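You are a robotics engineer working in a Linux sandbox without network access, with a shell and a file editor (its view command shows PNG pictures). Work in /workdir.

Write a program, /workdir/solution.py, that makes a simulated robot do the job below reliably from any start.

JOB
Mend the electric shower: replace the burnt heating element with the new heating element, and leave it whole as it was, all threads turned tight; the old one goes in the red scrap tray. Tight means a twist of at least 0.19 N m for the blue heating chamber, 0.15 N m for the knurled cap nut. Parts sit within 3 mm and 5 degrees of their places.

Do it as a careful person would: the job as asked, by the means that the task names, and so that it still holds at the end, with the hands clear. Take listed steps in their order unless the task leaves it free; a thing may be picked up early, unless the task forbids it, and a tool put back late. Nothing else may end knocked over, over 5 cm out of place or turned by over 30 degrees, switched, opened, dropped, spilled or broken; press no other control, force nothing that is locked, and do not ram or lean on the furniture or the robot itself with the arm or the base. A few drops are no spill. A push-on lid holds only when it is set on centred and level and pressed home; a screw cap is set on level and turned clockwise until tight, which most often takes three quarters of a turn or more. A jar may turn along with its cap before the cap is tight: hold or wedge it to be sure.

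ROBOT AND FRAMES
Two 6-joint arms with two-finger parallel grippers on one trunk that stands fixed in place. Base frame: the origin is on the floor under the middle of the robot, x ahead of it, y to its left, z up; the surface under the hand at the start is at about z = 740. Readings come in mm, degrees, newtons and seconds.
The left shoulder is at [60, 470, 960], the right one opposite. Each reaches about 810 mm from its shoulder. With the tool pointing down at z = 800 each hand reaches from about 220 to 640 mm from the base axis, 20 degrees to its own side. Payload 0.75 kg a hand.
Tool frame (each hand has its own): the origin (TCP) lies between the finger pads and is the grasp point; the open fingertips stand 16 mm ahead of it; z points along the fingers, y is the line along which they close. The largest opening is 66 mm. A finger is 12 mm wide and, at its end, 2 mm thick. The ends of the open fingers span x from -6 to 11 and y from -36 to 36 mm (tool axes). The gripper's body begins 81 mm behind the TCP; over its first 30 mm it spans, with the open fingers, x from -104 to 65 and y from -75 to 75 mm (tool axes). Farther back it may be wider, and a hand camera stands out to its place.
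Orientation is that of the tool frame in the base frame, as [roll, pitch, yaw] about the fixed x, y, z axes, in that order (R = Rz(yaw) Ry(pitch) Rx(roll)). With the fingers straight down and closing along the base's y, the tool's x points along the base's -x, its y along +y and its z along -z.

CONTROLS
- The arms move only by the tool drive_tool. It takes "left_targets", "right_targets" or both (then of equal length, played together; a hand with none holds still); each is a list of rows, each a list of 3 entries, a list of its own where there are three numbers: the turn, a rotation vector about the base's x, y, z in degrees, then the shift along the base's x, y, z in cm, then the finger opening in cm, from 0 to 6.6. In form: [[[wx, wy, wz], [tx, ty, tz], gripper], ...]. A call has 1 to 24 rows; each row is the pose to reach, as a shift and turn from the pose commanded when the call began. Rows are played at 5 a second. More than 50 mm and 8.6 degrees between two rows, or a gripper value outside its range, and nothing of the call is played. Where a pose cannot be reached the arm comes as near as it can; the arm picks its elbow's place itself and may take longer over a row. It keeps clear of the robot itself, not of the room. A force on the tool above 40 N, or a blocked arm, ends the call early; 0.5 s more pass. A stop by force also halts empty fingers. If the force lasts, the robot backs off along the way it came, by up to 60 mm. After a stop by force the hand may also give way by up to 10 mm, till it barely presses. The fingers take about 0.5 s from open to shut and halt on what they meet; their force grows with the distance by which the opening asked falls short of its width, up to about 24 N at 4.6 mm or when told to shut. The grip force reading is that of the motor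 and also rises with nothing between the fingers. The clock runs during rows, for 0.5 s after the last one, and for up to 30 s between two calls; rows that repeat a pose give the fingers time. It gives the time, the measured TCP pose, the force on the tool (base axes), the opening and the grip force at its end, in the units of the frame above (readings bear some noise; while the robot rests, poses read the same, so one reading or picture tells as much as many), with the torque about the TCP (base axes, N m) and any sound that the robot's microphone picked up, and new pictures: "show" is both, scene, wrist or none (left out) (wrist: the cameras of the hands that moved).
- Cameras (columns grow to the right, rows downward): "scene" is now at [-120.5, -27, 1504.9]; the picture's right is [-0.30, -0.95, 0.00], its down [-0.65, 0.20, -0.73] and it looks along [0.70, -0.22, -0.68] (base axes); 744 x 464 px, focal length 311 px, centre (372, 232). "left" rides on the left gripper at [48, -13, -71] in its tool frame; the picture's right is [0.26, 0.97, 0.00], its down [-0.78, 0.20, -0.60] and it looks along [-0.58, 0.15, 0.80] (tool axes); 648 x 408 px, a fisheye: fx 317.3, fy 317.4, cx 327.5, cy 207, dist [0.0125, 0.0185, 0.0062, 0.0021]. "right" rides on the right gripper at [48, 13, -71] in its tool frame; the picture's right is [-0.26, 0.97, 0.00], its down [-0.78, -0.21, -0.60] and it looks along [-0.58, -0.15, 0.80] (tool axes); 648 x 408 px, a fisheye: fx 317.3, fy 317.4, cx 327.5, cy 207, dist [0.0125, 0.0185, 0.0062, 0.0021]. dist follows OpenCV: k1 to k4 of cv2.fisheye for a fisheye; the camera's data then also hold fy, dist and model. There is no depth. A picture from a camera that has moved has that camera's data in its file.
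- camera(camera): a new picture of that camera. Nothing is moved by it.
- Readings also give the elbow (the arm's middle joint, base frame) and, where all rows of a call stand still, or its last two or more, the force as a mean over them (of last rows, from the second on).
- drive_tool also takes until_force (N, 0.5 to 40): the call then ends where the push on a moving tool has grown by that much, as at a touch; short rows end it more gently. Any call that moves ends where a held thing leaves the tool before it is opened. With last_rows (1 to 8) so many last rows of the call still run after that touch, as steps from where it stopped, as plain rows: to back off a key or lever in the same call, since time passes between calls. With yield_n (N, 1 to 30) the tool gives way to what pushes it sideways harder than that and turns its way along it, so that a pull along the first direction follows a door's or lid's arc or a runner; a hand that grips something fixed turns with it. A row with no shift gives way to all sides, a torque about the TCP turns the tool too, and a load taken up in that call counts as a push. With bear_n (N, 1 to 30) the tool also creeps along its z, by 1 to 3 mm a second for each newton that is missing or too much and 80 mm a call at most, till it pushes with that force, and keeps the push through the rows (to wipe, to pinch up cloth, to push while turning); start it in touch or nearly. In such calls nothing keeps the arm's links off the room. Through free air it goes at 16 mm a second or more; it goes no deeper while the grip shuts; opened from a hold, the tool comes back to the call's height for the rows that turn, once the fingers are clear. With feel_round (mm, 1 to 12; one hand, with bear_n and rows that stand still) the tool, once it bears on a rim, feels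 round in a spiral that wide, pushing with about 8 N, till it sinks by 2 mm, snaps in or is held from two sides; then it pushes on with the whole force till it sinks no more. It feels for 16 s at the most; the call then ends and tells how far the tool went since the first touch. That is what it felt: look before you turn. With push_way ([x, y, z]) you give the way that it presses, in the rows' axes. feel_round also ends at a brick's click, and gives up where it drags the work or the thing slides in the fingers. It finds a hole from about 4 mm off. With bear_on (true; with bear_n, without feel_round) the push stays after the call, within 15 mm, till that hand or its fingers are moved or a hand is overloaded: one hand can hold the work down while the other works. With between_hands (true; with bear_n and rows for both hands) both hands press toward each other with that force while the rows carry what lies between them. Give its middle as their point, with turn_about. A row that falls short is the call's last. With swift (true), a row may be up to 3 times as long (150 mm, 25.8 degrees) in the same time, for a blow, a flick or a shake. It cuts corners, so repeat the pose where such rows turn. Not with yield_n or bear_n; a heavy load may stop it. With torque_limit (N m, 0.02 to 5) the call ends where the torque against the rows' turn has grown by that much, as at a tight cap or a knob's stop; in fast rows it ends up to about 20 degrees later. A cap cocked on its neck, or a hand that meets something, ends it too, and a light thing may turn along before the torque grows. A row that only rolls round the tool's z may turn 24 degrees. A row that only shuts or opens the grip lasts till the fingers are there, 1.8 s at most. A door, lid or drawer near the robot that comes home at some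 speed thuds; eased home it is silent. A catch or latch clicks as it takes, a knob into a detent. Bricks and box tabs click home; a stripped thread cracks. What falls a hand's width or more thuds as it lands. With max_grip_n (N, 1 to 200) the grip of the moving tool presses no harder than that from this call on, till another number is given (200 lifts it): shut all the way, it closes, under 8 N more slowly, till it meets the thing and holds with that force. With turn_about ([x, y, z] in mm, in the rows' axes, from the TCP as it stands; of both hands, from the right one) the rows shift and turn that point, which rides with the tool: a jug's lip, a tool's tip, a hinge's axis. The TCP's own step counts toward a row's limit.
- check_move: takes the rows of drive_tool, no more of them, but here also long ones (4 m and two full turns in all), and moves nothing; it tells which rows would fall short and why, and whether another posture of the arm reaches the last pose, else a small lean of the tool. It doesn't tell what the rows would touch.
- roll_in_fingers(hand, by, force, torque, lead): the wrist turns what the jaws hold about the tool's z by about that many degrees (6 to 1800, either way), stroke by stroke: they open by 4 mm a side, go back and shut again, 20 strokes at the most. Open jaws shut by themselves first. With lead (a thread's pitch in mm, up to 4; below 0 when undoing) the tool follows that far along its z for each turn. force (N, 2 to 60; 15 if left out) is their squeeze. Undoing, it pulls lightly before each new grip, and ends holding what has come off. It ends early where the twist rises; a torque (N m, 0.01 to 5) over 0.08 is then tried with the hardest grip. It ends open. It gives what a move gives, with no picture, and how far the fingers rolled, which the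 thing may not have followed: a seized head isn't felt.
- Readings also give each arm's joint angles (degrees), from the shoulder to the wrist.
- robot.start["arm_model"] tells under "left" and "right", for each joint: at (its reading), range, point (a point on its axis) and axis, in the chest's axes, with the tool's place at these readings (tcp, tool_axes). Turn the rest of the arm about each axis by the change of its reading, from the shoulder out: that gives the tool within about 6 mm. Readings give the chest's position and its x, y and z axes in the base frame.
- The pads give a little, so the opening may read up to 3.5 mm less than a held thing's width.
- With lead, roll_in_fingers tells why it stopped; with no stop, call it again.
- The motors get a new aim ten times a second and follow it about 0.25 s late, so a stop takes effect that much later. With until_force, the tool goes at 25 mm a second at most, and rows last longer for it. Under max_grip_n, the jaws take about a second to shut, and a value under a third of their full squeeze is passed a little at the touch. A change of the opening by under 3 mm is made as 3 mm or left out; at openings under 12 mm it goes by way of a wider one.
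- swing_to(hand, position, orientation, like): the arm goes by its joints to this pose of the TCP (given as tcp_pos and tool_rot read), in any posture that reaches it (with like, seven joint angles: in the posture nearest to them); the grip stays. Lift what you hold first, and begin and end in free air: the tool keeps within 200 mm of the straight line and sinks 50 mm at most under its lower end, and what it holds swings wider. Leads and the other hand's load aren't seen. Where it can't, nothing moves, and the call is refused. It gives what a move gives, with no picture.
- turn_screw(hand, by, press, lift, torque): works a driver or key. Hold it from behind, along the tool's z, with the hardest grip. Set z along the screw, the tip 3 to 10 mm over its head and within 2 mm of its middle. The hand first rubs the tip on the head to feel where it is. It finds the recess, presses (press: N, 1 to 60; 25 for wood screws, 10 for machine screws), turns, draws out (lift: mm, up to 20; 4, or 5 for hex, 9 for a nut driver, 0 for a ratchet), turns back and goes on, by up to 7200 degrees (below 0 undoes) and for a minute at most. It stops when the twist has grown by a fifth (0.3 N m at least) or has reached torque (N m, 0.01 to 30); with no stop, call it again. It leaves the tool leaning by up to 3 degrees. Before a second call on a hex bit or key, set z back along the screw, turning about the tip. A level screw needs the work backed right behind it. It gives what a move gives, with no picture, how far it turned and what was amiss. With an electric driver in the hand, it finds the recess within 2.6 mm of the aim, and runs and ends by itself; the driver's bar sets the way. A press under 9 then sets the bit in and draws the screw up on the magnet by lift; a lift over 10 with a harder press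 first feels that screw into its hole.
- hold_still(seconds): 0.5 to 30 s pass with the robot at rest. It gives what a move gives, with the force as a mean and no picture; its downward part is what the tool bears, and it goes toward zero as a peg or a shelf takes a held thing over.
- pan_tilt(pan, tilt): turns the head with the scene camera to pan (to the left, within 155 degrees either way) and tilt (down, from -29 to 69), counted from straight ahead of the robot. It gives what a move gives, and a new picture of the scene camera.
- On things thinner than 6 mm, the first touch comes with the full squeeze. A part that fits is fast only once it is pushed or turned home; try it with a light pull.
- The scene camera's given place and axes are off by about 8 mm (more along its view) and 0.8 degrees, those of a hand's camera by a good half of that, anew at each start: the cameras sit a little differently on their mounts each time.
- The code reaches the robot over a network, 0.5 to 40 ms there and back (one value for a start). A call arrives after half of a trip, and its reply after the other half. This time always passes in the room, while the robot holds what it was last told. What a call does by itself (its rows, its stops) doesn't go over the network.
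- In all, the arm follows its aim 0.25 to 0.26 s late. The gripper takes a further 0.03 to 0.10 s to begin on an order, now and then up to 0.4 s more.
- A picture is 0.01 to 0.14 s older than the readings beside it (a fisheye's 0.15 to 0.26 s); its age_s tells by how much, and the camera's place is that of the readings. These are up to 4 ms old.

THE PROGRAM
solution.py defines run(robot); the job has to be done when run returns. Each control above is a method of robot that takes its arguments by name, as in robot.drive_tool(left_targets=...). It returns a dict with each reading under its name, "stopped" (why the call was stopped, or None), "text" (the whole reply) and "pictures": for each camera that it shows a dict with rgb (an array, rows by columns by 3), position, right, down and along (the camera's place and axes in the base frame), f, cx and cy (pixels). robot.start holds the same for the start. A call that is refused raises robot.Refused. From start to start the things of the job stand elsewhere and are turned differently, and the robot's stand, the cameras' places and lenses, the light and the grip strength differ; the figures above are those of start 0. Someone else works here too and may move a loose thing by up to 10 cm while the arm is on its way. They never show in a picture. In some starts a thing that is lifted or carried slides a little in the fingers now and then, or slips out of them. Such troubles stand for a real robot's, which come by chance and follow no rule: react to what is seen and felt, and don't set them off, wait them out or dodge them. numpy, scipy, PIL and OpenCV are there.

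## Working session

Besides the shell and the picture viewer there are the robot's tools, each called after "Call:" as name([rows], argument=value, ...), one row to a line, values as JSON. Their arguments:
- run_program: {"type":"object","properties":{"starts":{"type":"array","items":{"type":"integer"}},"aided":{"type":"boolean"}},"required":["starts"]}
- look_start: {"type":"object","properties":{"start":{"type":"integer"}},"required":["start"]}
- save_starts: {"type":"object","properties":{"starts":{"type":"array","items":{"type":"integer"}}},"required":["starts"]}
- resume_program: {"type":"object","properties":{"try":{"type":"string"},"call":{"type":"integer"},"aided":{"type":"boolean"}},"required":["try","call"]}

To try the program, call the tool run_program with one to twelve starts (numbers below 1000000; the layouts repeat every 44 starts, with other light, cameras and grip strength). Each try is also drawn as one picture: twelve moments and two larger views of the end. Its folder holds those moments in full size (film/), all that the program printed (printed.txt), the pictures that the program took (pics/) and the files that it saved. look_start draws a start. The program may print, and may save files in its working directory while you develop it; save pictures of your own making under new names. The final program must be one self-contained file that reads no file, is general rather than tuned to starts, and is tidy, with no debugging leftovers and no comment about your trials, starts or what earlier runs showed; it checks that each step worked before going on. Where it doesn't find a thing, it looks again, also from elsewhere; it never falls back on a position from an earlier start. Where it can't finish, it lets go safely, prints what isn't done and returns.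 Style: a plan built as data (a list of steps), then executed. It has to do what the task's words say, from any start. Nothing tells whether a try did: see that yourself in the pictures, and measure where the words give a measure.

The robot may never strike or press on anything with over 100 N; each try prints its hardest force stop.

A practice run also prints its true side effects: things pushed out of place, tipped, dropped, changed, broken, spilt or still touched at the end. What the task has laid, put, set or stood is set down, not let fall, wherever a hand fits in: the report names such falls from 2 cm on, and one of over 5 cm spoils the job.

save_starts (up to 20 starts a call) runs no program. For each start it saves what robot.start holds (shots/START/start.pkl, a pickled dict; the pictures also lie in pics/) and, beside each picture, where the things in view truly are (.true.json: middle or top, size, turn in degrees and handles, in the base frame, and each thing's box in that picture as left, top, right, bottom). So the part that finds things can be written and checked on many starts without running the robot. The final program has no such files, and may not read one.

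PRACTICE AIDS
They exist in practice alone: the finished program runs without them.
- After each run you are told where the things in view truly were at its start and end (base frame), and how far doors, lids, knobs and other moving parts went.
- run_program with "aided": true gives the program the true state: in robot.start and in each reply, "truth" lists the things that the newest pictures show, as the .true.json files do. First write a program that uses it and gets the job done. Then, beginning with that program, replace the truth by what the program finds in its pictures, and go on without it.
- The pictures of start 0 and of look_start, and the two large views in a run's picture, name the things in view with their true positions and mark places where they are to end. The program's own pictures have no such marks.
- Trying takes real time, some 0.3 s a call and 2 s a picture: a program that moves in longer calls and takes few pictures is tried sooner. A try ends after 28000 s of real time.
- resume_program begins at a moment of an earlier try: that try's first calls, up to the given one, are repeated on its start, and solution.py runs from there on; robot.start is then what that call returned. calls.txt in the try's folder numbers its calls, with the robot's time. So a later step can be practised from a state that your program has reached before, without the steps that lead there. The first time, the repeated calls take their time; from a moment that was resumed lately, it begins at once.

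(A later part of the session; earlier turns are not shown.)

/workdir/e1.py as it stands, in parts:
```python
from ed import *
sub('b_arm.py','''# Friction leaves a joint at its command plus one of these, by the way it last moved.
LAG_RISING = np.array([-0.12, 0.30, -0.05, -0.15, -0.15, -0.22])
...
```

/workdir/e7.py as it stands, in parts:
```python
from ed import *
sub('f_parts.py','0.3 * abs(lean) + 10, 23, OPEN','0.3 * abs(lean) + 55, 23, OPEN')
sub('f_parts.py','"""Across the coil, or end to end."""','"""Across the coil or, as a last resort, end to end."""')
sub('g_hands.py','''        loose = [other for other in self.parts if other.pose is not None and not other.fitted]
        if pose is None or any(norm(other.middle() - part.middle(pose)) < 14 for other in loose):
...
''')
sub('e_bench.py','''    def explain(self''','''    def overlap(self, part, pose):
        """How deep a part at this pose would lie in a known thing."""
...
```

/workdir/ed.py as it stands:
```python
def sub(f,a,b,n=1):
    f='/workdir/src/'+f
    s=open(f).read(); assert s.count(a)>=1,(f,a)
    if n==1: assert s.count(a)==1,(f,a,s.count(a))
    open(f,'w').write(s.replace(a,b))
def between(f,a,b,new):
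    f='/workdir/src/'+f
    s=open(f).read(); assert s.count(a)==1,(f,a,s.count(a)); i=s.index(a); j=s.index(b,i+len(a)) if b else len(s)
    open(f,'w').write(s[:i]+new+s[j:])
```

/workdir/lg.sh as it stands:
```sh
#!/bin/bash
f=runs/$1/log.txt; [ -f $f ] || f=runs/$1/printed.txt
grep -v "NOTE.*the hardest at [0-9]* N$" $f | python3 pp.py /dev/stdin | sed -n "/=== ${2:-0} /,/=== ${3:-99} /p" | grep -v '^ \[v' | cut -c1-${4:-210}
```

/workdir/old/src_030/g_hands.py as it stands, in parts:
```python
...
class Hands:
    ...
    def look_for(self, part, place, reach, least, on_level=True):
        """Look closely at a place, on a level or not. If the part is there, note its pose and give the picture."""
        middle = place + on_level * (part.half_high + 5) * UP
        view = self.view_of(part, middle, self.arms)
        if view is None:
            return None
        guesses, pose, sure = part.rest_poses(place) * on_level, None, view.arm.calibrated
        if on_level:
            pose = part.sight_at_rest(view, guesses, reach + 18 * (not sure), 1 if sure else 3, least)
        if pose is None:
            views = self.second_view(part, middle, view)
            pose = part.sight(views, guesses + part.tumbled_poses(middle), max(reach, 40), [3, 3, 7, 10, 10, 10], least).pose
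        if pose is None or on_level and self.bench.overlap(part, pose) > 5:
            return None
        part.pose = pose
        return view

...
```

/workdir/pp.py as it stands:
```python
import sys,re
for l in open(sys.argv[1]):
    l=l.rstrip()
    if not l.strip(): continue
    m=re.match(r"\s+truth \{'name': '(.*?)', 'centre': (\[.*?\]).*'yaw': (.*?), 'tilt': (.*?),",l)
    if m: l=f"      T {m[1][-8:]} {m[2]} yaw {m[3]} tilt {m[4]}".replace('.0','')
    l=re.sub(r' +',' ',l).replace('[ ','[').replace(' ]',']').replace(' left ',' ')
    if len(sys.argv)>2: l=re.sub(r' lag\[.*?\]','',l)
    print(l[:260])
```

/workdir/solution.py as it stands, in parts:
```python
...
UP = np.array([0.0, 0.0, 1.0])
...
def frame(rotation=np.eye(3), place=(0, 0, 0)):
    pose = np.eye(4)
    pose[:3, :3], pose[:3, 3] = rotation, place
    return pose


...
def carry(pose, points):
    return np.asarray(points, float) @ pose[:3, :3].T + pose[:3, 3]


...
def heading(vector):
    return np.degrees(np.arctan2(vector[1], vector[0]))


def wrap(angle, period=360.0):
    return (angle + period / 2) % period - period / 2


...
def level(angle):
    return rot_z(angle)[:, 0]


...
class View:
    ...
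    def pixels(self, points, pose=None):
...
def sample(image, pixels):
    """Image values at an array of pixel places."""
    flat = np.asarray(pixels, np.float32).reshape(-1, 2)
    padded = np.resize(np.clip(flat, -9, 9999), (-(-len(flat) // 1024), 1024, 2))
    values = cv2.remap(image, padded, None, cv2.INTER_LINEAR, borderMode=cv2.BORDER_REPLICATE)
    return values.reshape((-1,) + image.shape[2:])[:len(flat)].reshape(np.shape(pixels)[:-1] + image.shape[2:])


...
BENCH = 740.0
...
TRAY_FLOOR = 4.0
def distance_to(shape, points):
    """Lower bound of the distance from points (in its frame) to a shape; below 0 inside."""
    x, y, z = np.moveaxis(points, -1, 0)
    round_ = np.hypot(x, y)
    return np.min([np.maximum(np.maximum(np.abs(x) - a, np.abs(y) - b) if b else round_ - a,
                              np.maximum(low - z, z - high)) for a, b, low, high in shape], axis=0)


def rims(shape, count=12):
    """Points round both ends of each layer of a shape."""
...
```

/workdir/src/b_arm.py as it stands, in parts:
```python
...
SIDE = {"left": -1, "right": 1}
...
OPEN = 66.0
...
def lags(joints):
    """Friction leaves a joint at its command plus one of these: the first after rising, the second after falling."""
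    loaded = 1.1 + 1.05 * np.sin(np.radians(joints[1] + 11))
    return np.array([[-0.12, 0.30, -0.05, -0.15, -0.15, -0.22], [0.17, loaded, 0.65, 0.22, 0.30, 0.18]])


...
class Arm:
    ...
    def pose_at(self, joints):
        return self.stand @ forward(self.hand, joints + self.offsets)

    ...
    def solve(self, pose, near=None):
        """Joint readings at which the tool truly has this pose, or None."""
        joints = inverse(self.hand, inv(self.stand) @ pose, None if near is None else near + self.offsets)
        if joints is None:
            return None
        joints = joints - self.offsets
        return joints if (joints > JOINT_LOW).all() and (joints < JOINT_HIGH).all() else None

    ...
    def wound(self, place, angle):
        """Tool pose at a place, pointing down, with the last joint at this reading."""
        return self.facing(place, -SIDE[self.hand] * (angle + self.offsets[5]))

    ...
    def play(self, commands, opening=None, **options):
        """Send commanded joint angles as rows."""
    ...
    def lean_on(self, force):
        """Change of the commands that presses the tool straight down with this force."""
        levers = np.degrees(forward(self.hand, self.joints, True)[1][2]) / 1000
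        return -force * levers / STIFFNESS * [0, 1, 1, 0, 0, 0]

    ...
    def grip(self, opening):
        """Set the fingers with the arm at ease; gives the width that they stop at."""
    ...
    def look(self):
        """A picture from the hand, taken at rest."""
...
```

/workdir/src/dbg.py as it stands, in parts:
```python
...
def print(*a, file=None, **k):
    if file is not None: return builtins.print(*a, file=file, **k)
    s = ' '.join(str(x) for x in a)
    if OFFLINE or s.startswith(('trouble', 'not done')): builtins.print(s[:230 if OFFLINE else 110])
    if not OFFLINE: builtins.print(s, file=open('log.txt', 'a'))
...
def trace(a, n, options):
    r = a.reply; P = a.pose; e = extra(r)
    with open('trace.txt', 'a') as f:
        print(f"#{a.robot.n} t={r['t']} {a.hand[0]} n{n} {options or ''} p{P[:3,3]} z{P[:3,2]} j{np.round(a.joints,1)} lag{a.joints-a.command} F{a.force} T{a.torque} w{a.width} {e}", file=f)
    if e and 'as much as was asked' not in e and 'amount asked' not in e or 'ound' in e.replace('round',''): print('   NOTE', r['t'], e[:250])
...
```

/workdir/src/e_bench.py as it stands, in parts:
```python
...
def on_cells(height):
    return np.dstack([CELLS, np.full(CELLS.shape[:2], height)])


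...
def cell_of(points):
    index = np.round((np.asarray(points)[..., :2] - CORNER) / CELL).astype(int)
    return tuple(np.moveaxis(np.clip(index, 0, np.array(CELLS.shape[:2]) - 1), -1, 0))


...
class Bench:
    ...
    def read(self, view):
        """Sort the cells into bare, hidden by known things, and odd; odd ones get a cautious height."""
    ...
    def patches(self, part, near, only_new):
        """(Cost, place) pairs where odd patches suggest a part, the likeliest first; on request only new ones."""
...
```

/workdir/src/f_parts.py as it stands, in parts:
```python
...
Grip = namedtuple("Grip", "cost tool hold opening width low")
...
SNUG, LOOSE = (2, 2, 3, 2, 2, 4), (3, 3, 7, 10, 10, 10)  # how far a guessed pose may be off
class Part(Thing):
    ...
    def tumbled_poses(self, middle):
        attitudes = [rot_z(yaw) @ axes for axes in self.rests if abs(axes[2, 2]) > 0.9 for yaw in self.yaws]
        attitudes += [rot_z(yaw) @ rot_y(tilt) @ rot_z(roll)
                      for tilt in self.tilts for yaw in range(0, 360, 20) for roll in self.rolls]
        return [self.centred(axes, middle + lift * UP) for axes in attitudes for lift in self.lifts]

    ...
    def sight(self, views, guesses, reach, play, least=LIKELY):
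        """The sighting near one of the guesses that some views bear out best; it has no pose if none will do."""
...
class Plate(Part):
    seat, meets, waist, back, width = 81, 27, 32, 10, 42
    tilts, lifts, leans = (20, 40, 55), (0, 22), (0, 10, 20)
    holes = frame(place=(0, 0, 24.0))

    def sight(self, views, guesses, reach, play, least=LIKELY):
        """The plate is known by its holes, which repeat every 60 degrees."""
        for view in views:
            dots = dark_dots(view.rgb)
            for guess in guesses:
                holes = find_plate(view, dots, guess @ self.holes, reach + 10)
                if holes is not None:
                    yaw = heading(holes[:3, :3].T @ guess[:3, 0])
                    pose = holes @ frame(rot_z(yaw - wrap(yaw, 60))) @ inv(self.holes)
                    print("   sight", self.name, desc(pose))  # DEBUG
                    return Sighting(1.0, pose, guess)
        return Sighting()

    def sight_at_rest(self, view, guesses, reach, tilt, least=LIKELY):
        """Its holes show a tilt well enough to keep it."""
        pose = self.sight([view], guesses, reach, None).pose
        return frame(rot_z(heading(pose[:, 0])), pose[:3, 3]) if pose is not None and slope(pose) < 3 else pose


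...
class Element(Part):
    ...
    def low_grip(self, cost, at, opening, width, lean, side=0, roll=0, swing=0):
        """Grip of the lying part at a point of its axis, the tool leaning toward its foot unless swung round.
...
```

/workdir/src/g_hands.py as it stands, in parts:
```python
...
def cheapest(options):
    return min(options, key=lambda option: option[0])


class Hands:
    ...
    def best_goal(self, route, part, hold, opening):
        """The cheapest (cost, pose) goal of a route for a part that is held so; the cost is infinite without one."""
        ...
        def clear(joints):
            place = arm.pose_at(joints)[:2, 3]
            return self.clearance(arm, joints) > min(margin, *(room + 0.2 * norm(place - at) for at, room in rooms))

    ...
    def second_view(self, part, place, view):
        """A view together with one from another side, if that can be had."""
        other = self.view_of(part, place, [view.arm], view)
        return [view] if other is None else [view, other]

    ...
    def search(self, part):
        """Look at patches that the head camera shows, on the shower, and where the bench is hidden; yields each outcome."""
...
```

```bash
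cd /workdir; python3 - <<'E'
import glob,re
for d in sorted(glob.glob('runs/02[57]_*')+glob.glob('runs/03[234]_*')):
    T=open(d+'/trace.txt').read().split('\n')
    L=open(d+'/log.txt').read()
    names=re.findall(r'trouble \((.*?)\): the (.*?) slipped',L)
    ev=[i for i,l in enumerate(T) if 'held thing left' in l]
    for k,i in enumerate(ev):
        g=max(j for j in range(i) if float(re.search(r' w([\d.]+)',T[j]).group(1))-float(re.search(r' w([\d.]+)',T[j+1]).group(1))>8 and j+1<i)
        t=lambda l:float(re.search(r't=([\d.]+)',l).group(1))
        p=lambda l:[round(float(x)) for x in re.search(r' p\[(.*?)\]',l).group(1).split()]
        print(d[5:],names[k] if k<len(names) else '?', 'after %.1fs'%(t(T[i])-t(T[g+1])),p(T[g+1]),'->',p(T[i]),re.search(r'row \d+',T[i]).group(0),re.search(r' n\d+',T[i]).group(0))
E
./lg.sh 034_start193 9 10 180 | head -24
```

```text
025_start29 ('stand the new element ready', 'new element') after 3.2s [425, 352, 761] -> [424, 352, 869] row 4  n24
025_start40 ('stand the new element ready', 'new element') after 1.5s [347, 265, 760] -> [347, 265, 777] row 6  n6
027_start101 ('stand the new element ready', 'new element') after 3.9s [252, 37, 766] -> [253, 41, 856] row 5  n24
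027_start54 ('letting go', 'spray plate') after 2.4s [407, 32, 861] -> [406, 31, 878] row 6  n6
027_start54 ('take off the spray plate', 'spray plate') after 2.2s [406, 31, 878] -> [408, 29, 903] row 6  n6
027_start54 ('screw on the heating chamber', 'heating chamber') after 3.3s [406, 30, 863] -> [407, 30, 924] row 6  n6
027_start54 ? after 3.9s [326, 181, 788] -> [364, 123, 910] row 9  n16
032_start73 ('set on the spray plate', 'spray plate') after 2.0s [456, 372, 782] -> [457, 371, 798] row 6  n6
032_start76 ('take off the spray plate', 'spray plate') after 8.2s [419, 42, 862] -> [542, 279, 893] row 21  n24
033_start127 ('take off the spray plate', 'spray plate') after 5.5s [377, -6, 863] -> [364, 20, 1016] row 5  n21
033_start127 ('set on the spray plate', 'spray plate') after 3.3s [468, 193, 783] -> [467, 194, 915] row 5  n24
033_start321 ('take off the cap nut', 'cap nut') after 4.8s [367, -11, 887] -> [367, -11, 904] row 4  n4
033_start81 ('set on the spray plate', 'spray plate') after 3.2s [529, 251, 781] -> [529, 251, 892] row 5  n24
034_start138 ('take off the spray plate', 'spray plate') after 5.0s [268, 266, 864] -> [325, 223, 954] row 4  n21
034_start149 ('screw on the cap nut', 'cap nut') after 3.7s [300, 132, 762] -> [309, 116, 920] row 7  n18
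034_start193 ('set on the spray plate', 'spray plate') after 3.4s [313, 228, 783] -> [312, 230, 911] row 5  n20
034_start237 ('set on the spray plate', 'spray plate') after 3.4s [312, 228, 783] -> [312, 228, 916] row 6  n20
034_start92 ('stand the new element ready', 'new element') after 5.7s [309, 139, 763] -> [335, 188, 893] row 13  n24
=== 9 plug in the new element: call 272 t=None cpu=53
 sight new element [(0.87, 1.0), (0.83, 1.0), (0.82, 1.0)] p[348.39 119.31 740.01] z[0. -0.01 1.] yaw-36.8
 gripped [-1.21 -0.35 -1.33] t=491.2 p[348.39 120.39 781.68] tilt[-0.24 -0.43] F[0.5 -0.5 1.] T[0.03 -0.02 -0.01] w16.5
 sight new element [(0.54, 1.0)] p[371.94 -13.2 832.95] z[0.01 0.01 1.] yaw-89.3
 sight new element [(0.76, 0.91), (0.52, 0.92), (0.52, 0.91), (0.51, 1.0), (0.49, 0.92)] p[385.72 -13.97 838.97] z[-0.42 0.01 0.91] yaw-90.4
 hold changed by [12.44 -1.19 6.72 -0.16 -24.52 0.27]
trouble (plug in the new element): the new element lies askew in the fingers
 sight new element [(0.68, 1.0)] p[275.71 -142.5 771.44] z[0.01 -0.02 1.] yaw-0.4
 hold changed by [-0.06 1.08 1.1 0.75 0.58 -0.28]
 set down [274.53 -140.54 775.42] True t=509.8 p[276.91 -144.89 781.49] tilt[1.25 -25.96] F[-1.4 2.5 5.1] T[0.09 0.04 0.03] w16.5
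 choose new element 27.3 ('left', 0, 'p[278.37 -149.27 783.92] z[-0. -0.5 -0.87] yaw90.0', 37)
 sight new element [(0.36, 1.0), (0.27, 1.0), (0.26, 1.0)] p[272.91 -136.88 740.45] z[0. -0. 1.] yaw8.6
trouble (plug in the new element): the new element is not where it was
tray 0.74 [360. -272.] 85.0
patches [(array([280., -142.]), 0.57, array([0.04, 0.04, 0.03])), (array([270., 48.]), 2.43, array([-0.26, 0.03, 0.29])), (array([508., -10.]), 2.75, array([0.17, 0.2 , 0.23]))]
 sight new element [(0.85, 0.02), (0.81, 0.02), (0.51, 0.02), (0.51, 0.02), (0.5, 1.0)] p[277.12 -159.34 748.93] z[-0.12 0.99 0.02] yaw-172.9
 choose new element 117.5 ('right', 45, 'p[275.84 -129.78 760.59] z[-0.21 -0.03 -0.98] yaw-82.9', 36.0)
 sight new element [(0.71, 0.02), (0.69, 0.02), (0.51, 0.02)] p[276.96 -158.61 749.11] z[-0.12 0.99 0.02] yaw-172.9
 gripped [-0.1 -0.8 1.81] t=593.6 right p[275.57 -129.85 762.11] tilt[-11.71 -1.73] F[1.5 2. 0.4] T[-0.02 -0.01 0.] w16.2
 sight new element [(0.84, 0.01)] p[260.78 -225.67 777.71] z[0.17 0.98 0.01] yaw170.0
 hold changed by [-0.04 0.44 0.07 -0.8 0.42 -0.15]
 set down [267.53 -199.46 761.87] True t=607.1 right p[267. -200.08 761.91] tilt[-11.33 2.26] F[-2.2 -4. 11.2] T[-0.17 0.15 0.08] w16.2
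 choose new element 35.1 ('left', 0, 'p[267.28 -183.04 756.97] z[-0.12 -0.7 -0.71] yaw80.0', 38.0)
 sight new element [(0.72, 0.02), (0.56, 0.02), (0.54, 0.01)] p[257.98 -229.43 749.06] z[0.18 0.98 0.02] yaw169.5
```

```bash
cd /workdir && python3 - <<'E'
from ed import *
sub('f_parts.py','''    holes = frame(place=(0, 0, 24.0))

''','''    holes = frame(place=(0, 0, 24.0))

    def lose(self, pose=None):
        """Its last known turn will choose among the turns that look alike."""
        self.yaws = (heading((self.pose if pose is None else pose)[:, 0]),)
        super().lose(pose)

''')
E
python3 final.py; awk 'length>120{print NR": "$0}' solution.py
```

```text
unused ['_', 'run']
undefined []
  local unused in edges {'pose'}
  local unused in plausible {'pose', 'view'}
  local unused in sight {'least', 'play'}
  local unused in sight_at_rest {'least', 'tilt'}
1953 lines; over 120: 18 longest 129
224:     near_end = np.maximum(0, [2 * (joints[1] - 61), 37 - joints[2], 25 - bend, bend - 108, (roll - 95) / 2, spin - 155]).sum()
362:                 path.append(self.solve(frame(self.pose_at(joints)[:3, :3], start + (goal[:3, 3] - start) * share), joints))
380:         return self.solve(self.wound(self.shoulder + 270 * level(SIDE[self.hand] * joints[0]) + 100 * UP, joints[5]), joints)
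432:         self.play([np.where([0, 1, 0, 0, 0, 0], self.joints - lags(self.joints)[0], self.command) + self.lean_on(0.6 * force)])
806:         return np.where(slim, np.maximum(outside, -distance_to(self.hollow, local)), outside) if self.hollow else outside
898:         costs = norm(places - near, axis=1) / 15 + 0.7 * np.maximum(0, radius + 40 - np.minimum(room, footing[cell_of(places)]))
906:             odd = odd & (norm(sample(change - np.median(change, (0, 1)), self.view.pixels(on_cells(BENCH))), axis=2) > 0.15)
1053:         hole, face = (np.median(sample(view.tones, view.pixels(carry(pose, rims([(radius, 0, top, top)])))) @ [1, 0, -1])
1115:         return Grip(cost + 0.8 * abs(side) + 1.5 * abs(wrap(swing, 90)), tools[0], inv(tools[1]), opening, width, not perched)
1126:         return ([self.low_grip(0.3 * abs(lean) + (36 - opening) / 2, 27 + 0.14 * abs(lean), opening, 16, lean, side, roll, swing)
1195:         """Free (cost, place) pairs, the cheapest first; a spot costs more the fewer ways it leaves for the wide parts."""
1212:         places = [(0.25 * abs(x) + 0.6 * abs(y), (x, y, TRAY_FLOOR)) for x in (0, -15, 15, -30, 30) for y in (0, -13, 13)
1245:                     best = cheapest([best, (cost + self.best_goal(route, part, grip.hold, grip.opening)[0], route, grip)])
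1273:                 if all(clear(joints) for start, stop, leg in legs for joints in np.linspace(start, stop, 2 * len(leg) + 1)):
1362:             pose = part.sight(self.second_view(part, middle, view), guesses + part.tumbled_poses(middle), 40, LOOSE, least).pose
1385:         """Look at patches that the head camera shows, on the shower, and where the bench is hidden; yields each outcome."""
1391:             patches = [(cost, place) for cost, place in self.bench.patches(part, near, only_new) if least <= cost < most]
1515:         """Carry the load to a goal, lower it till it rests, and let go. One that hangs askew is looked for afterward."""
```

```bash
cd /workdir && python3 - <<'E'
from ed import *
sub('b_arm.py','''    near_end = np.maximum(0, [2 * (joints[1] - 61), 37 - joints[2], 25 - bend, bend - 108, (roll - 95) / 2, spin - 155]).sum()
    return near_end + 0.3''','''    near_ends = [2 * (joints[1] - 61), 37 - joints[2], 25 - bend, bend - 108, (roll - 95) / 2, spin - 155]
    return np.maximum(0, near_ends).sum() + 0.3''')
sub('b_arm.py','''    return np.maximum(0, near_ends).sum() + 0.3 * max(0, 55 - joints[2]) + 0.3 * max(0, 50 - bend) + 0.05 * roll + 0.02 * spin''',
'''    return (np.maximum(0, near_ends).sum()
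            + 0.3 * max(0, 55 - joints[2]) + 0.3 * max(0, 50 - bend) + 0.05 * roll + 0.02 * spin)''')
sub('b_arm.py','''                path.append(self.solve(frame(self.pose_at(joints)[:3, :3], start + (goal[:3, 3] - start) * share), joints))
''','''                place = start + (goal[:3, 3] - start) * share
                path.append(self.solve(frame(self.pose_at(joints)[:3, :3], place), joints))
''')
sub('b_arm.py','''        return self.solve(self.wound(self.shoulder + 270 * level(SIDE[self.hand] * joints[0]) + 100 * UP, joints[5]), joints)
''','''        place = self.shoulder + 270 * level(SIDE[self.hand] * joints[0]) + 100 * UP
        return self.solve(self.wound(place, joints[5]), joints)
''')
sub('b_arm.py','''        self.play([np.where([0, 1, 0, 0, 0, 0], self.joints - lags(self.joints)[0], self.command) + self.lean_on(0.6 * force)])
''','''        without_slack = np.where([0, 1, 0, 0, 0, 0], self.joints - lags(self.joints)[0], self.command)
        self.play([without_slack + self.lean_on(0.6 * force)])
''')
sub('e_bench.py','''        return np.where(slim, np.maximum(outside, -distance_to(self.hollow, local)), outside) if self.hollow else outside
''','''        if self.hollow is None:
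            return outside
        return np.where(slim, np.maximum(outside, -distance_to(self.hollow, local)), outside)
''')
sub('e_bench.py','''        costs = norm(places - near, axis=1) / 15 + 0.7 * np.maximum(0, radius + 40 - np.minimum(room, footing[cell_of(places)]))
''','''        spare = np.minimum(room, footing[cell_of(places)]) - radius
        costs = norm(places - near, axis=1) / 15 + 0.7 * np.maximum(0, 40 - spare)
''')
sub('e_bench.py','''            odd = odd & (norm(sample(change - np.median(change, (0, 1)), self.view.pixels(on_cells(BENCH))), axis=2) > 0.15)
''','''            change = sample(change - np.median(change, (0, 1)), self.view.pixels(on_cells(BENCH)))
            odd = odd & (norm(change, axis=2) > 0.15)
''')
sub('f_parts.py','''        hole, face = (np.median(sample(view.tones, view.pixels(carry(pose, rims([(radius, 0, top, top)])))) @ [1, 0, -1])
                      for radius in (2.5, 11))
''','''        rings = (view.pixels(carry(pose, rims([(radius, 0, top, top)]))) for radius in (2.5, 11))
        hole, face = (np.median(sample(view.tones, ring) @ [1, 0, -1]) for ring in rings)
''')
sub('f_parts.py','''        return Grip(cost + 0.8 * abs(side) + 1.5 * abs(wrap(swing, 90)), tools[0], inv(tools[1]), opening, width, not perched)
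''','''        cost += 0.8 * abs(side) + 1.5 * abs(wrap(swing, 90))
        return Grip(cost, tools[0], inv(tools[1]), opening, width, low=not perched)
''')
between('f_parts.py','        return ([self.low_grip(0.3 * abs(lean) + (36 - opening) / 2',None,'''        across = [self.low_grip(0.3 * abs(lean) + (36 - opening) / 2, 27 + 0.14 * abs(lean), opening, 16,
                                lean, side, roll, swing)
                  for lean, roll in leans for side in (0, -12, 12, -24, 24)
                  for opening, swing in ((36.0, 0), (26.0, 0), (32.0, -15), (32.0, 15))]
        return across + [self.low_grip(0.3 * abs(lean) + 55, 23, OPEN, 45, lean, 0, roll, 90) for lean, roll in leans]


''')
sub('g_hands.py','"""Free (cost, place) pairs, the cheapest first; a spot costs more the fewer ways it leaves for the wide parts."""','"""Free (cost, place) pairs, the cheapest first; the less room a spot leaves for the wide parts, the dearer."""')
sub('g_hands.py','''        places = [(0.25 * abs(x) + 0.6 * abs(y), (x, y, TRAY_FLOOR)) for x in (0, -15, 15, -30, 30) for y in (0, -13, 13)
                  if route.standing or abs(x) + 2 * abs(y) < 20]
''','''        places = [(0.25 * abs(x) + 0.6 * abs(y), (x, y, TRAY_FLOOR))
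                  for x in (0, -15, 15, -30, 30) for y in (0, -13, 13) if route.standing or abs(x) + 2 * abs(y) < 20]
''')
sub('g_hands.py','''                    best = cheapest([best, (cost + self.best_goal(route, part, grip.hold, grip.opening)[0], route, grip)])
''','''                    cost += self.best_goal(route, part, grip.hold, grip.opening)[0]
                    best = cheapest([best, (cost, route, grip)])
''')
sub('g_hands.py','''                if all(clear(joints) for start, stop, leg in legs for joints in np.linspace(start, stop, 2 * len(leg) + 1)):
''','''                if all(clear(joints) for start, stop, leg in legs
                       for joints in np.linspace(start, stop, 2 * len(leg) + 1)):
''')
sub('g_hands.py','''            pose = part.sight(self.second_view(part, middle, view), guesses + part.tumbled_poses(middle), 40, LOOSE, least).pose
''','''            views = self.second_view(part, middle, view)
            pose = part.sight(views, guesses + part.tumbled_poses(middle), 40, LOOSE, least).pose
''')
sub('g_hands.py','"""Look at patches that the head camera shows, on the shower, and where the bench is hidden; yields each outcome."""','"""Look at odd patches, on the shower, and where the bench is hidden; yields the outcome of each look."""')
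sub('g_hands.py','''            patches = [(cost, place) for cost, place in self.bench.patches(part, near, only_new) if least <= cost < most]
''','''            patches = [patch for patch in self.bench.patches(part, near, only_new) if least <= patch[0] < most]
''')
sub('g_hands.py','"""Carry the load to a goal, lower it till it rests, and let go. One that hangs askew is looked for afterward."""','"""Carry the load to a goal, lower it till it rests, and let go. One that hung askew has to be found anew."""')
E
python3 final.py; grep -n "^# ---" solution.py; grep -n -B3 -A1 "^# ---" solution.py | head -70; grep -n "print(\|open(\|pickle\|DEBUG\|truth" solution.py; python3 - <<'E'
import importlib.util
s=importlib.util.spec_from_file_location('s','/workdir/solution.py'); m=importlib.util.module_from_spec(s); s.loader.exec_module(m); print('imports ok')
E
tail -50 solution.py
```

```text
unused ['_', 'run']
undefined []
  local unused in edges {'pose'}
  local unused in plausible {'view', 'pose'}
  local unused in sight {'least', 'play'}
  local unused in sight_at_rest {'least', 'tilt'}
1968 lines; over 120: 0 longest 120
28:# ---------------------------------------------------------------- geometry (mm, degrees)
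101:# ---------------------------------------------------------------- pictures
161:# ---------------------------------------------------------------- arms
471:# ---------------------------------------------------------------- the spray plate's holes
554:# ---------------------------------------------------------------- shapes and their outlines
704:# ---------------------------------------------------------------- the bench, as the head camera shows it
930:# ---------------------------------------------------------------- the parts and the ways to grip them
1142:# ---------------------------------------------------------------- finding, taking and setting down
1593:# ---------------------------------------------------------------- the job
25-    """A step did not work."""
26-
27-
28:# ---------------------------------------------------------------- geometry (mm, degrees)
29-
--
98-    return np.degrees(np.arccos(min(1.0, abs(pose[2, 2]))))
99-
100-
101:# ---------------------------------------------------------------- pictures
102-
--
158-    return values.reshape((-1,) + image.shape[2:])[:len(flat)].reshape(np.shape(pixels)[:-1] + image.shape[2:])
159-
160-
161:# ---------------------------------------------------------------- arms
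162-
--
468-        return view
469-
470-
471:# ---------------------------------------------------------------- the spray plate's holes
472-
--
551-    return holes(fit.x)
552-
553-
554:# ---------------------------------------------------------------- shapes and their outlines
555-
--
701-        six = least_squares(misfit, six / play, max_nfev=15).x * play
702-    return float(np.mean((np.abs(misses(six)) < 1.0) & (weight > 0.3))), moved(six)
703-
704:# ---------------------------------------------------------------- the bench, as the head camera shows it
705-
--
927-        return sorted(places[self.room(places + 20 * UP) > 3], key=lambda place: norm(place - near))
928-
929-
930:# ---------------------------------------------------------------- the parts and the ways to grip them
931-
--
1139-        return across + [self.low_grip(0.3 * abs(lean) + 55, 23, OPEN, 45, lean, 0, roll, 90) for lean, roll in leans]
1140-
1141-
1142:# ---------------------------------------------------------------- finding, taking and setting down
1143-
--
1590-                print(f"trouble (letting go): {trouble}")
1591-
1592-
1593:# ---------------------------------------------------------------- the job
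1594-
1590:                print(f"trouble (letting go): {trouble}")
1939:            print(f"trouble ({title}): {trouble}")
1964:            print("not done:", "; ".join(title for title, _, _ in plan[number:]))
1967:        print("done:", title)
imports ok
                self.leave(part)
                return
            height, brisk = height - part.pitch * (start - arm.joints[5]) / 360, brisk - (start - arm.joints[5])
            if not stroke and self.comes_off(part):
                raise Trouble(f"the {part.name} did not catch its thread")
            arm.load, part.pose, part.fitted = None, raised(seat, max(0, height)), True
        self.set_aside(part)
        raise Trouble(f"the {part.name} does not come tight")

    def clear_hands(self):
        for arm in self.arms:
            self.park(arm)


def attempt(job, title, step, details):
    """Try a step a few times, with the hands freed after any kind of failure; tells whether it worked."""
    for _ in range(8):
        try:
            step(*details)
            return True
        except Exception as trouble:
            print(f"trouble ({title}): {trouble}")
            job.recover()
    return False


def run(robot):
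    job = Job(robot)
    plan = [
        ("find the shower", job.find_the_shower, ()),
        ("measure the shower", job.measure_the_shower, ()),
        ("match the right arm to the left", job.match_the_right_arm, ()),
        ("stand the new element ready", job.set_aside, (job.new, True)),
        ("take off the cap nut", job.set_aside, (job.nut,)),
        ("take off the spray plate", job.set_aside, (job.plate,)),
        ("take off the heating chamber", job.set_aside, (job.chamber,)),
        ("see how the burnt element sits", job.note_the_socket, ()),
        ("put the burnt element in the scrap tray", job.scrap, (job.burnt,)),
        ("plug in the new element", job.plug_in, (job.new,)),
        ("screw on the heating chamber", job.screw_on, (job.chamber,)),
        ("set on the spray plate", job.lay_on, (job.plate,)),
        ("screw on the cap nut", job.screw_on, (job.nut,)),
        ("take the hands clear", job.clear_hands, ()),
    ]
    for number, (title, step, details) in enumerate(plan):
        if not attempt(job, title, step, details):
            print("not done:", "; ".join(title for title, _, _ in plan[number:]))
            attempt(job, *plan[-1])
            return
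        print("done:", title)
```

```bash
cd /workdir && echo >> src/d_shapes.py && python3 final.py && wc -l solution.py && sed -n 695,712p solution.py && grep -n "DEBUG\|open(" solution.py | head
```

```text
unused ['_', 'run']
undefined []
  local unused in edges {'pose'}
  local unused in plausible {'pose', 'view'}
  local unused in sight {'least', 'play'}
  local unused in sight_at_rest {'least', 'tilt'}
1969 lines; over 120: 0 longest 120
1968 solution.py
            points, ways = outline(shape, view, moved(six))
            if len(points) < 20:
                return 0.0, pose
            pixels, across = drawn(view, moved(six), points, ways)
            matches.append((view, points, across, *edges_near(view, pixels, across, reach)))
        weight = np.concatenate([match[-1] for match in matches])
        six = least_squares(misfit, six / play, max_nfev=15).x * play
    return float(np.mean((np.abs(misses(six)) < 1.0) & (weight > 0.3))), moved(six)


# ---------------------------------------------------------------- the bench, as the head camera shows it

CELL = 2.0
CORNER = np.array([120.0, -600.0])
CELLS = CORNER + CELL * np.moveaxis(np.mgrid[:380, :720], 0, -1)
PLATFORM = ((182.0, 800.0, 0.0, 848.0),)
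PLATFORM_TOP = ((180.0, 800.0, 830.0, 840.0),)
RED = np.array([1.0, -1.7, 0.7], np.float32)
```

```bash
cd /workdir && cp solution.py old/solution_final_a.py && md5sum solution.py && sed -n 1,330p solution.py
```

```text
b2703d0ef003e486f77d9b348c35a35d  solution.py
"""Mend the electric shower: swap its burnt heating element for the new one and put it together again.

The head camera finds the shower and maps the bench. The holes of the spray plate calibrate the arms and
their cameras, and each part is placed by fitting its outline to the pictures from a hand. `run` holds the plan.
"""

from collections import namedtuple
from functools import cached_property, lru_cache
from itertools import product

import cv2
import numpy as np
from numpy.linalg import inv, norm
from scipy import ndimage
from scipy.optimize import least_squares
from scipy.spatial import cKDTree
from scipy.spatial.distance import cdist
from scipy.spatial.transform import Rotation

UP = np.array([0.0, 0.0, 1.0])
DOWN = np.diag([-1.0, 1.0, -1.0])


class Trouble(Exception):
    """A step did not work."""


# ---------------------------------------------------------------- geometry (mm, degrees)

def turn(vector):
    return Rotation.from_rotvec(np.array(vector, float), degrees=True).as_matrix()


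def turn_of(matrix):
    return Rotation.from_matrix(matrix).as_rotvec(degrees=True)


def rot_y(angle):
    c, s = np.cos(np.radians(angle)), np.sin(np.radians(angle))
    return np.array([[c, 0, s], [0, 1.0, 0], [-s, 0, c]])


def rot_z(angle):
    c, s = np.cos(np.radians(angle)), np.sin(np.radians(angle))
    return np.array([[c, -s, 0], [s, c, 0], [0, 0, 1.0]])


def frame(rotation=np.eye(3), place=(0, 0, 0)):
    pose = np.eye(4)
    pose[:3, :3], pose[:3, 3] = rotation, place
    return pose


def frame_of(six):
    return frame(turn(six[3:6]), six[:3])


def carry(pose, points):
    return np.asarray(points, float) @ pose[:3, :3].T + pose[:3, 3]


def shifted(pose, shift):
    return frame(pose[:3, :3], pose[:3, 3] + shift)


def raised(pose, height):
    return shifted(pose, height * UP)


def gap(pose, goal):
    """Shift and turn from one pose to another, in base axes."""
    return np.r_[goal[:3, 3] - pose[:3, 3], turn_of(goal[:3, :3] @ pose[:3, :3].T)]


def heading(vector):
    return np.degrees(np.arctan2(vector[1], vector[0]))


def wrap(angle, period=360.0):
    return (angle + period / 2) % period - period / 2


def unit(vector):
    return np.asarray(vector, float) / norm(vector)


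def level(angle):
    return rot_z(angle)[:, 0]


def aim(place, yaw, lean=0.0, roll=0.0):
    """Tool pose at a place: pointing down, leaning toward a heading, rolled about its own axis."""
    return frame(rot_z(yaw) @ rot_y(-lean) @ rot_z(roll) @ DOWN, place)


def slope(pose):
    """Angle between a pose's z and the vertical line."""
    return np.degrees(np.arccos(min(1.0, abs(pose[2, 2]))))


# ---------------------------------------------------------------- pictures

class View:
    """A picture with its lens and the best known pose of its camera."""

    def __init__(self, picture, pose=None):
        self.rgb = picture["rgb"]
        self.focal = np.array([picture["f"], picture.get("fy", picture["f"])])
        self.centre = np.array([picture["cx"], picture["cy"]])
        self.dist = picture.get("dist")
        u, _, v = np.linalg.svd(np.c_[picture["right"], picture["down"], picture["along"]])
        self.given = frame(u @ v, picture["position"])
        self.pose = self.given if pose is None else pose
        self.arm = self.joints = self.tool = self.width = None

    @cached_property
    def tones(self):
        return cv2.GaussianBlur(np.log(self.rgb.astype(np.float32) + 25), (0, 0), 0.8)

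    def bend(self, angle):
        k, square = self.dist, angle * angle
        return angle * (1 + square * (k[0] + square * (k[1] + square * (k[2] + square * k[3]))))

    def pixels(self, points, pose=None):
        pose = self.pose if pose is None else pose
        local = (np.asarray(points, float) - pose[:3, 3]) @ pose[:3, :3]
        if self.dist is None:
            return local[..., :2] / np.maximum(local[..., 2:], 1.0) * self.focal + self.centre
        side = np.hypot(local[..., 0], local[..., 1]) + 1e-9
        scale = self.bend(np.arctan2(side, local[..., 2])) / side
        return local[..., :2] * scale[..., None] * self.focal + self.centre

    def rays(self, pixels):
        flat = (np.asarray(pixels, float) - self.centre) / self.focal
        side = norm(flat, axis=-1, keepdims=True) + 1e-9
        if self.dist is None:
            angle = np.arctan(side)
        else:
            angles = np.linspace(0, 1.6, 801)
            angle = np.interp(side, self.bend(angles), angles)
        return np.concatenate([flat / side * np.sin(angle), np.cos(angle)], -1) @ self.pose[:3, :3].T

    def on_plane(self, pixels, plane):
        """Where the rays of some pixels meet the xy plane of a pose, in its axes."""
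        rays, eye = self.rays(pixels) @ plane[:3, :3], carry(inv(plane), self.pose[:3, 3])
        return (eye - rays * eye[2] / np.minimum(rays[..., 2:], -1e-3))[..., :2]

    def shows(self, pixels, margin=2):
        rows, columns = self.rgb.shape[:2]
        return ((pixels >= margin) & (pixels <= np.array([columns, rows]) - 1 - margin)).all(-1)


def sample(image, pixels):
    """Image values at an array of pixel places."""
    flat = np.asarray(pixels, np.float32).reshape(-1, 2)
    padded = np.resize(np.clip(flat, -9, 9999), (-(-len(flat) // 1024), 1024, 2))
    values = cv2.remap(image, padded, None, cv2.INTER_LINEAR, borderMode=cv2.BORDER_REPLICATE)
    return values.reshape((-1,) + image.shape[2:])[:len(flat)].reshape(np.shape(pixels)[:-1] + image.shape[2:])


# ---------------------------------------------------------------- arms

SIDE = {"left": -1, "right": 1}
UPPER_ARM, FOREARM, HAND = np.array([60.0, 0.0, 300.0]), 300.0, 199.7
REACH = 599.0
JOINT_LOW = np.array([-170, -100, 14, -170, -100, -168.0])
JOINT_HIGH = np.array([170, 67, 170, 170, 121, 168.0])
STIFFNESS = 7.0  # N m per degree, at shoulder and elbow
OPEN = 66.0
FINGER_END = 16.0


def shoulder(hand):
    return np.array([60.0, -470.0 * SIDE[hand], 960.0])


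def forward(hand, joints, jacobian=False):
    """Tool pose at these joint angles; on request also its change per degree of each joint."""
    side, base = SIDE[hand], shoulder(hand)
    waist = rot_z(side * joints[0])
    upper = waist @ rot_y(joints[1])
    fore = upper @ rot_y(joints[2])
    rolled = fore @ rot_z(side * joints[3])
    bent = rolled @ rot_y(joints[4])
    elbow = base + upper @ UPPER_ARM
    wrist = elbow + fore[:, 2] * FOREARM
    pose = frame(bent @ rot_z(side * joints[5]), wrist + bent[:, 2] * HAND)
    if not jacobian:
        return pose
    axes = np.array([side * UP, waist[:, 1], waist[:, 1], side * fore[:, 2], rolled[:, 1], side * bent[:, 2]])
    levers = pose[:3, 3] - np.array([base, base, elbow, wrist, wrist, wrist])
    return pose, np.vstack([np.radians(np.cross(axes, levers)).T, axes.T])


def inverse(hand, pose, near=None):
    """Joint angles for a tool pose (elbow up, wrist unflipped), or None if it is out of reach."""
    side = SIDE[hand]
    wrist = pose[:3, 3] - pose[:3, 2] * HAND - shoulder(hand)
    span, upper = norm(wrist), norm(UPPER_ARM)
    if not 150 < span < upper + FOREARM - 0.5:
        return None
    crook = np.degrees(np.arctan2(UPPER_ARM[0], UPPER_ARM[2]))
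    at_shoulder = np.degrees(np.arccos((upper ** 2 + span ** 2 - FOREARM ** 2) / (2 * upper * span)))
    at_elbow = np.degrees(np.arccos((span ** 2 - upper ** 2 - FOREARM ** 2) / (2 * upper * FOREARM)))
    lift, bend = np.degrees(np.arccos(wrist[2] / span)) - at_shoulder - crook, at_elbow + crook
    rest = (rot_z(heading(wrist)) @ rot_y(lift + bend)).T @ pose[:3, :3]
    joints = np.array([side * heading(wrist), lift, bend, side * heading(rest[:, 2]),
                       np.degrees(np.arccos(np.clip(rest[2, 2], -1, 1))),
                       side * np.degrees(np.arctan2(rest[2, 1], -rest[2, 0]))])
    return joints if near is None else near + wrap(joints - near)


def lags(joints):
    """Friction leaves a joint at its command plus one of these: the first after rising, the second after falling."""
    loaded = 1.1 + 1.05 * np.sin(np.radians(joints[1] + 11))
    return np.array([[-0.12, 0.30, -0.05, -0.15, -0.15, -0.22], [0.17, loaded, 0.65, 0.22, 0.30, 0.18]])


def strain(joints):
    """How awkward a posture is; infinite at full stretch, near a joint's end or with a straight wrist."""
    roll, bend, spin = np.abs(joints[3:])
    if joints[1] > 65 or joints[2] < 31 or roll > 110 or not 20 < bend < 116 or spin > 163:
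        return np.inf
    near_ends = [2 * (joints[1] - 61), 37 - joints[2], 25 - bend, bend - 108, (roll - 95) / 2, spin - 155]
    return (np.maximum(0, near_ends).sum()
            + 0.3 * max(0, 55 - joints[2]) + 0.3 * max(0, 50 - bend) + 0.05 * roll + 0.02 * spin)


def finger_section(back):
    """Least x, greatest x and thickness of a finger (tool axes) this far from its end."""
    return -3 - 0.13 * back, 8 + 0.23 * back, 2 + 0.38 * back


@lru_cache
def hand_points(opening):
    """Points on the hand (tool frame), each with the room that it needs; the finger ends come first."""
    points = []
    for back in (0, 8, 16, 28, 42, 58, 76, 97):
        low, high, thick = finger_section(back)
        points += [(x, side * (opening / 2 + y), FINGER_END - back, 1.5 + back / 40)
                   for x in (low, high) for y in (0, thick) for side in (-1, 1)]
    points += [(x, y, z, 4) for x in (-25, 0, 25) for y in range(-75, 76, 15) for z in (-81, -111)]
    camera = ((40, -75), (52, -68), (64, -60), (65, -80), (65, -100))
    heel = ((-45, -83), (-65, -83), (-85, -83), (-104, -83), (-104, -106), (-104, -130))
    points += [(x, y, z, 4) for x, z in camera + heel for y in (-24, 0, 24)]
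    return np.array(points + [(0, 0, -140, 40), (0, 0, -HAND, 45)], float)


class Arm:
    """One arm: its readings, its calibration, and moves that make up for joint friction."""

    def __init__(self, robot, hand):
        self.robot, self.hand = robot, hand
        self.offsets, self.stand, self.calibrated = np.zeros(6), np.eye(4), False
        self.snapped = False
        self.take(robot.start)
        self.given_mount = inv(forward(hand, self.joints)) @ View(robot.start["pictures"][hand]).given
        self.mount = self.given_mount
        self.command = self.at_ease
        self.opening, self.load = OPEN, None

    def take(self, reply):
        """Keep a reply's readings; the tool pose refines the coarsely rounded joint angles."""
        self.stopped, self.text = reply["stopped"], reply["text"]
        self.snapped |= "snap" in self.text
        read = lambda name: np.array(reply[f"{self.hand}_{name}"], float)
        joints = np.delete(read("joint angles"), 2)
        pose, jacobian = forward(self.hand, joints, True)
        tool = frame(Rotation.from_euler("xyz", read("tool_rot"), degrees=True).as_matrix(), read("tcp_pos"))
        weights = np.repeat([0.4, 0.7], 3)
        self.joints = joints + np.linalg.lstsq(np.vstack([jacobian * weights[:, None], np.eye(6)]),
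                                               np.r_[gap(pose, tool) * weights, np.zeros(6)], rcond=None)[0]
        self.force, self.torque, self.width = read("force"), read("ft_torque"), float(read("grip_width"))

    def pose_at(self, joints):
        return self.stand @ forward(self.hand, joints + self.offsets)

    @property
    def pose(self):
        return self.pose_at(self.joints)

    @property
    def shoulder(self):
        return carry(self.stand, shoulder(self.hand))

    @property
    def at_ease(self):
        """The commands that have the joints in the middle of their slack, so that nothing creeps or presses."""
        return self.joints - lags(self.joints).mean(0)

    def solve(self, pose, near=None):
        """Joint readings at which the tool truly has this pose, or None."""
        joints = inverse(self.hand, inv(self.stand) @ pose, None if near is None else near + self.offsets)
        if joints is None:
            return None
        joints = joints - self.offsets
        return joints if (joints > JOINT_LOW).all() and (joints < JOINT_HIGH).all() else None

    def facing(self, place, roll=0.0, lean=0.0):
        """Tool pose at a place, leaning outward and rolled as seen from the shoulder."""
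        return aim(place, heading(place - self.shoulder), lean, roll)

    def wound(self, place, angle):
        """Tool pose at a place, pointing down, with the last joint at this reading."""
        return self.facing(place, -SIDE[self.hand] * (angle + self.offsets[5]))

    def within_reach(self, pose, spare=0.0):
        """The pose, drawn in toward the shoulder as far as it must be."""
        wrist = pose[:3, 3] - pose[:3, 2] * HAND - self.shoulder
        excess = norm(wrist[:2]) - np.sqrt((REACH - spare) ** 2 - wrist[2] ** 2)
        return shifted(pose, -max(0.0, excess) * level(heading(wrist)))

    def body(self, joints, opening):
        """Points on hand and forearm (base frame), and the room that each needs."""
        tool, points = self.pose_at(joints), hand_points(opening)
        wrist = carry(tool, points[-1, :3])
        forearm = rot_z(SIDE[self.hand] * joints[0]) @ rot_y(joints[1] + joints[2])[:, 2]
        return (np.vstack([carry(tool, points[:, :3]), wrist - np.outer([60, 120, 180], forearm)]),
                np.r_[points[:, 3], 35, 35, 35])

    def play(self, commands, opening=None, **options):
        """Send commanded joint angles as rows."""
        if opening is not None:
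            self.opening = float(np.clip(opening, 0, OPEN))
        for first in range(0, len(commands), 24):
            part, start = commands[first:first + 24], forward(self.hand, self.command)
            steps = [gap(start, forward(self.hand, joints)) for joints in part]
            rows = [[step[3:].tolist(), (step[:3] / 10).tolist(), self.opening / 10] for step in steps]
            self.take(self.robot.drive_tool(**{f"{self.hand}_targets": rows}, **options))
            self.command = part[-1].copy()
```

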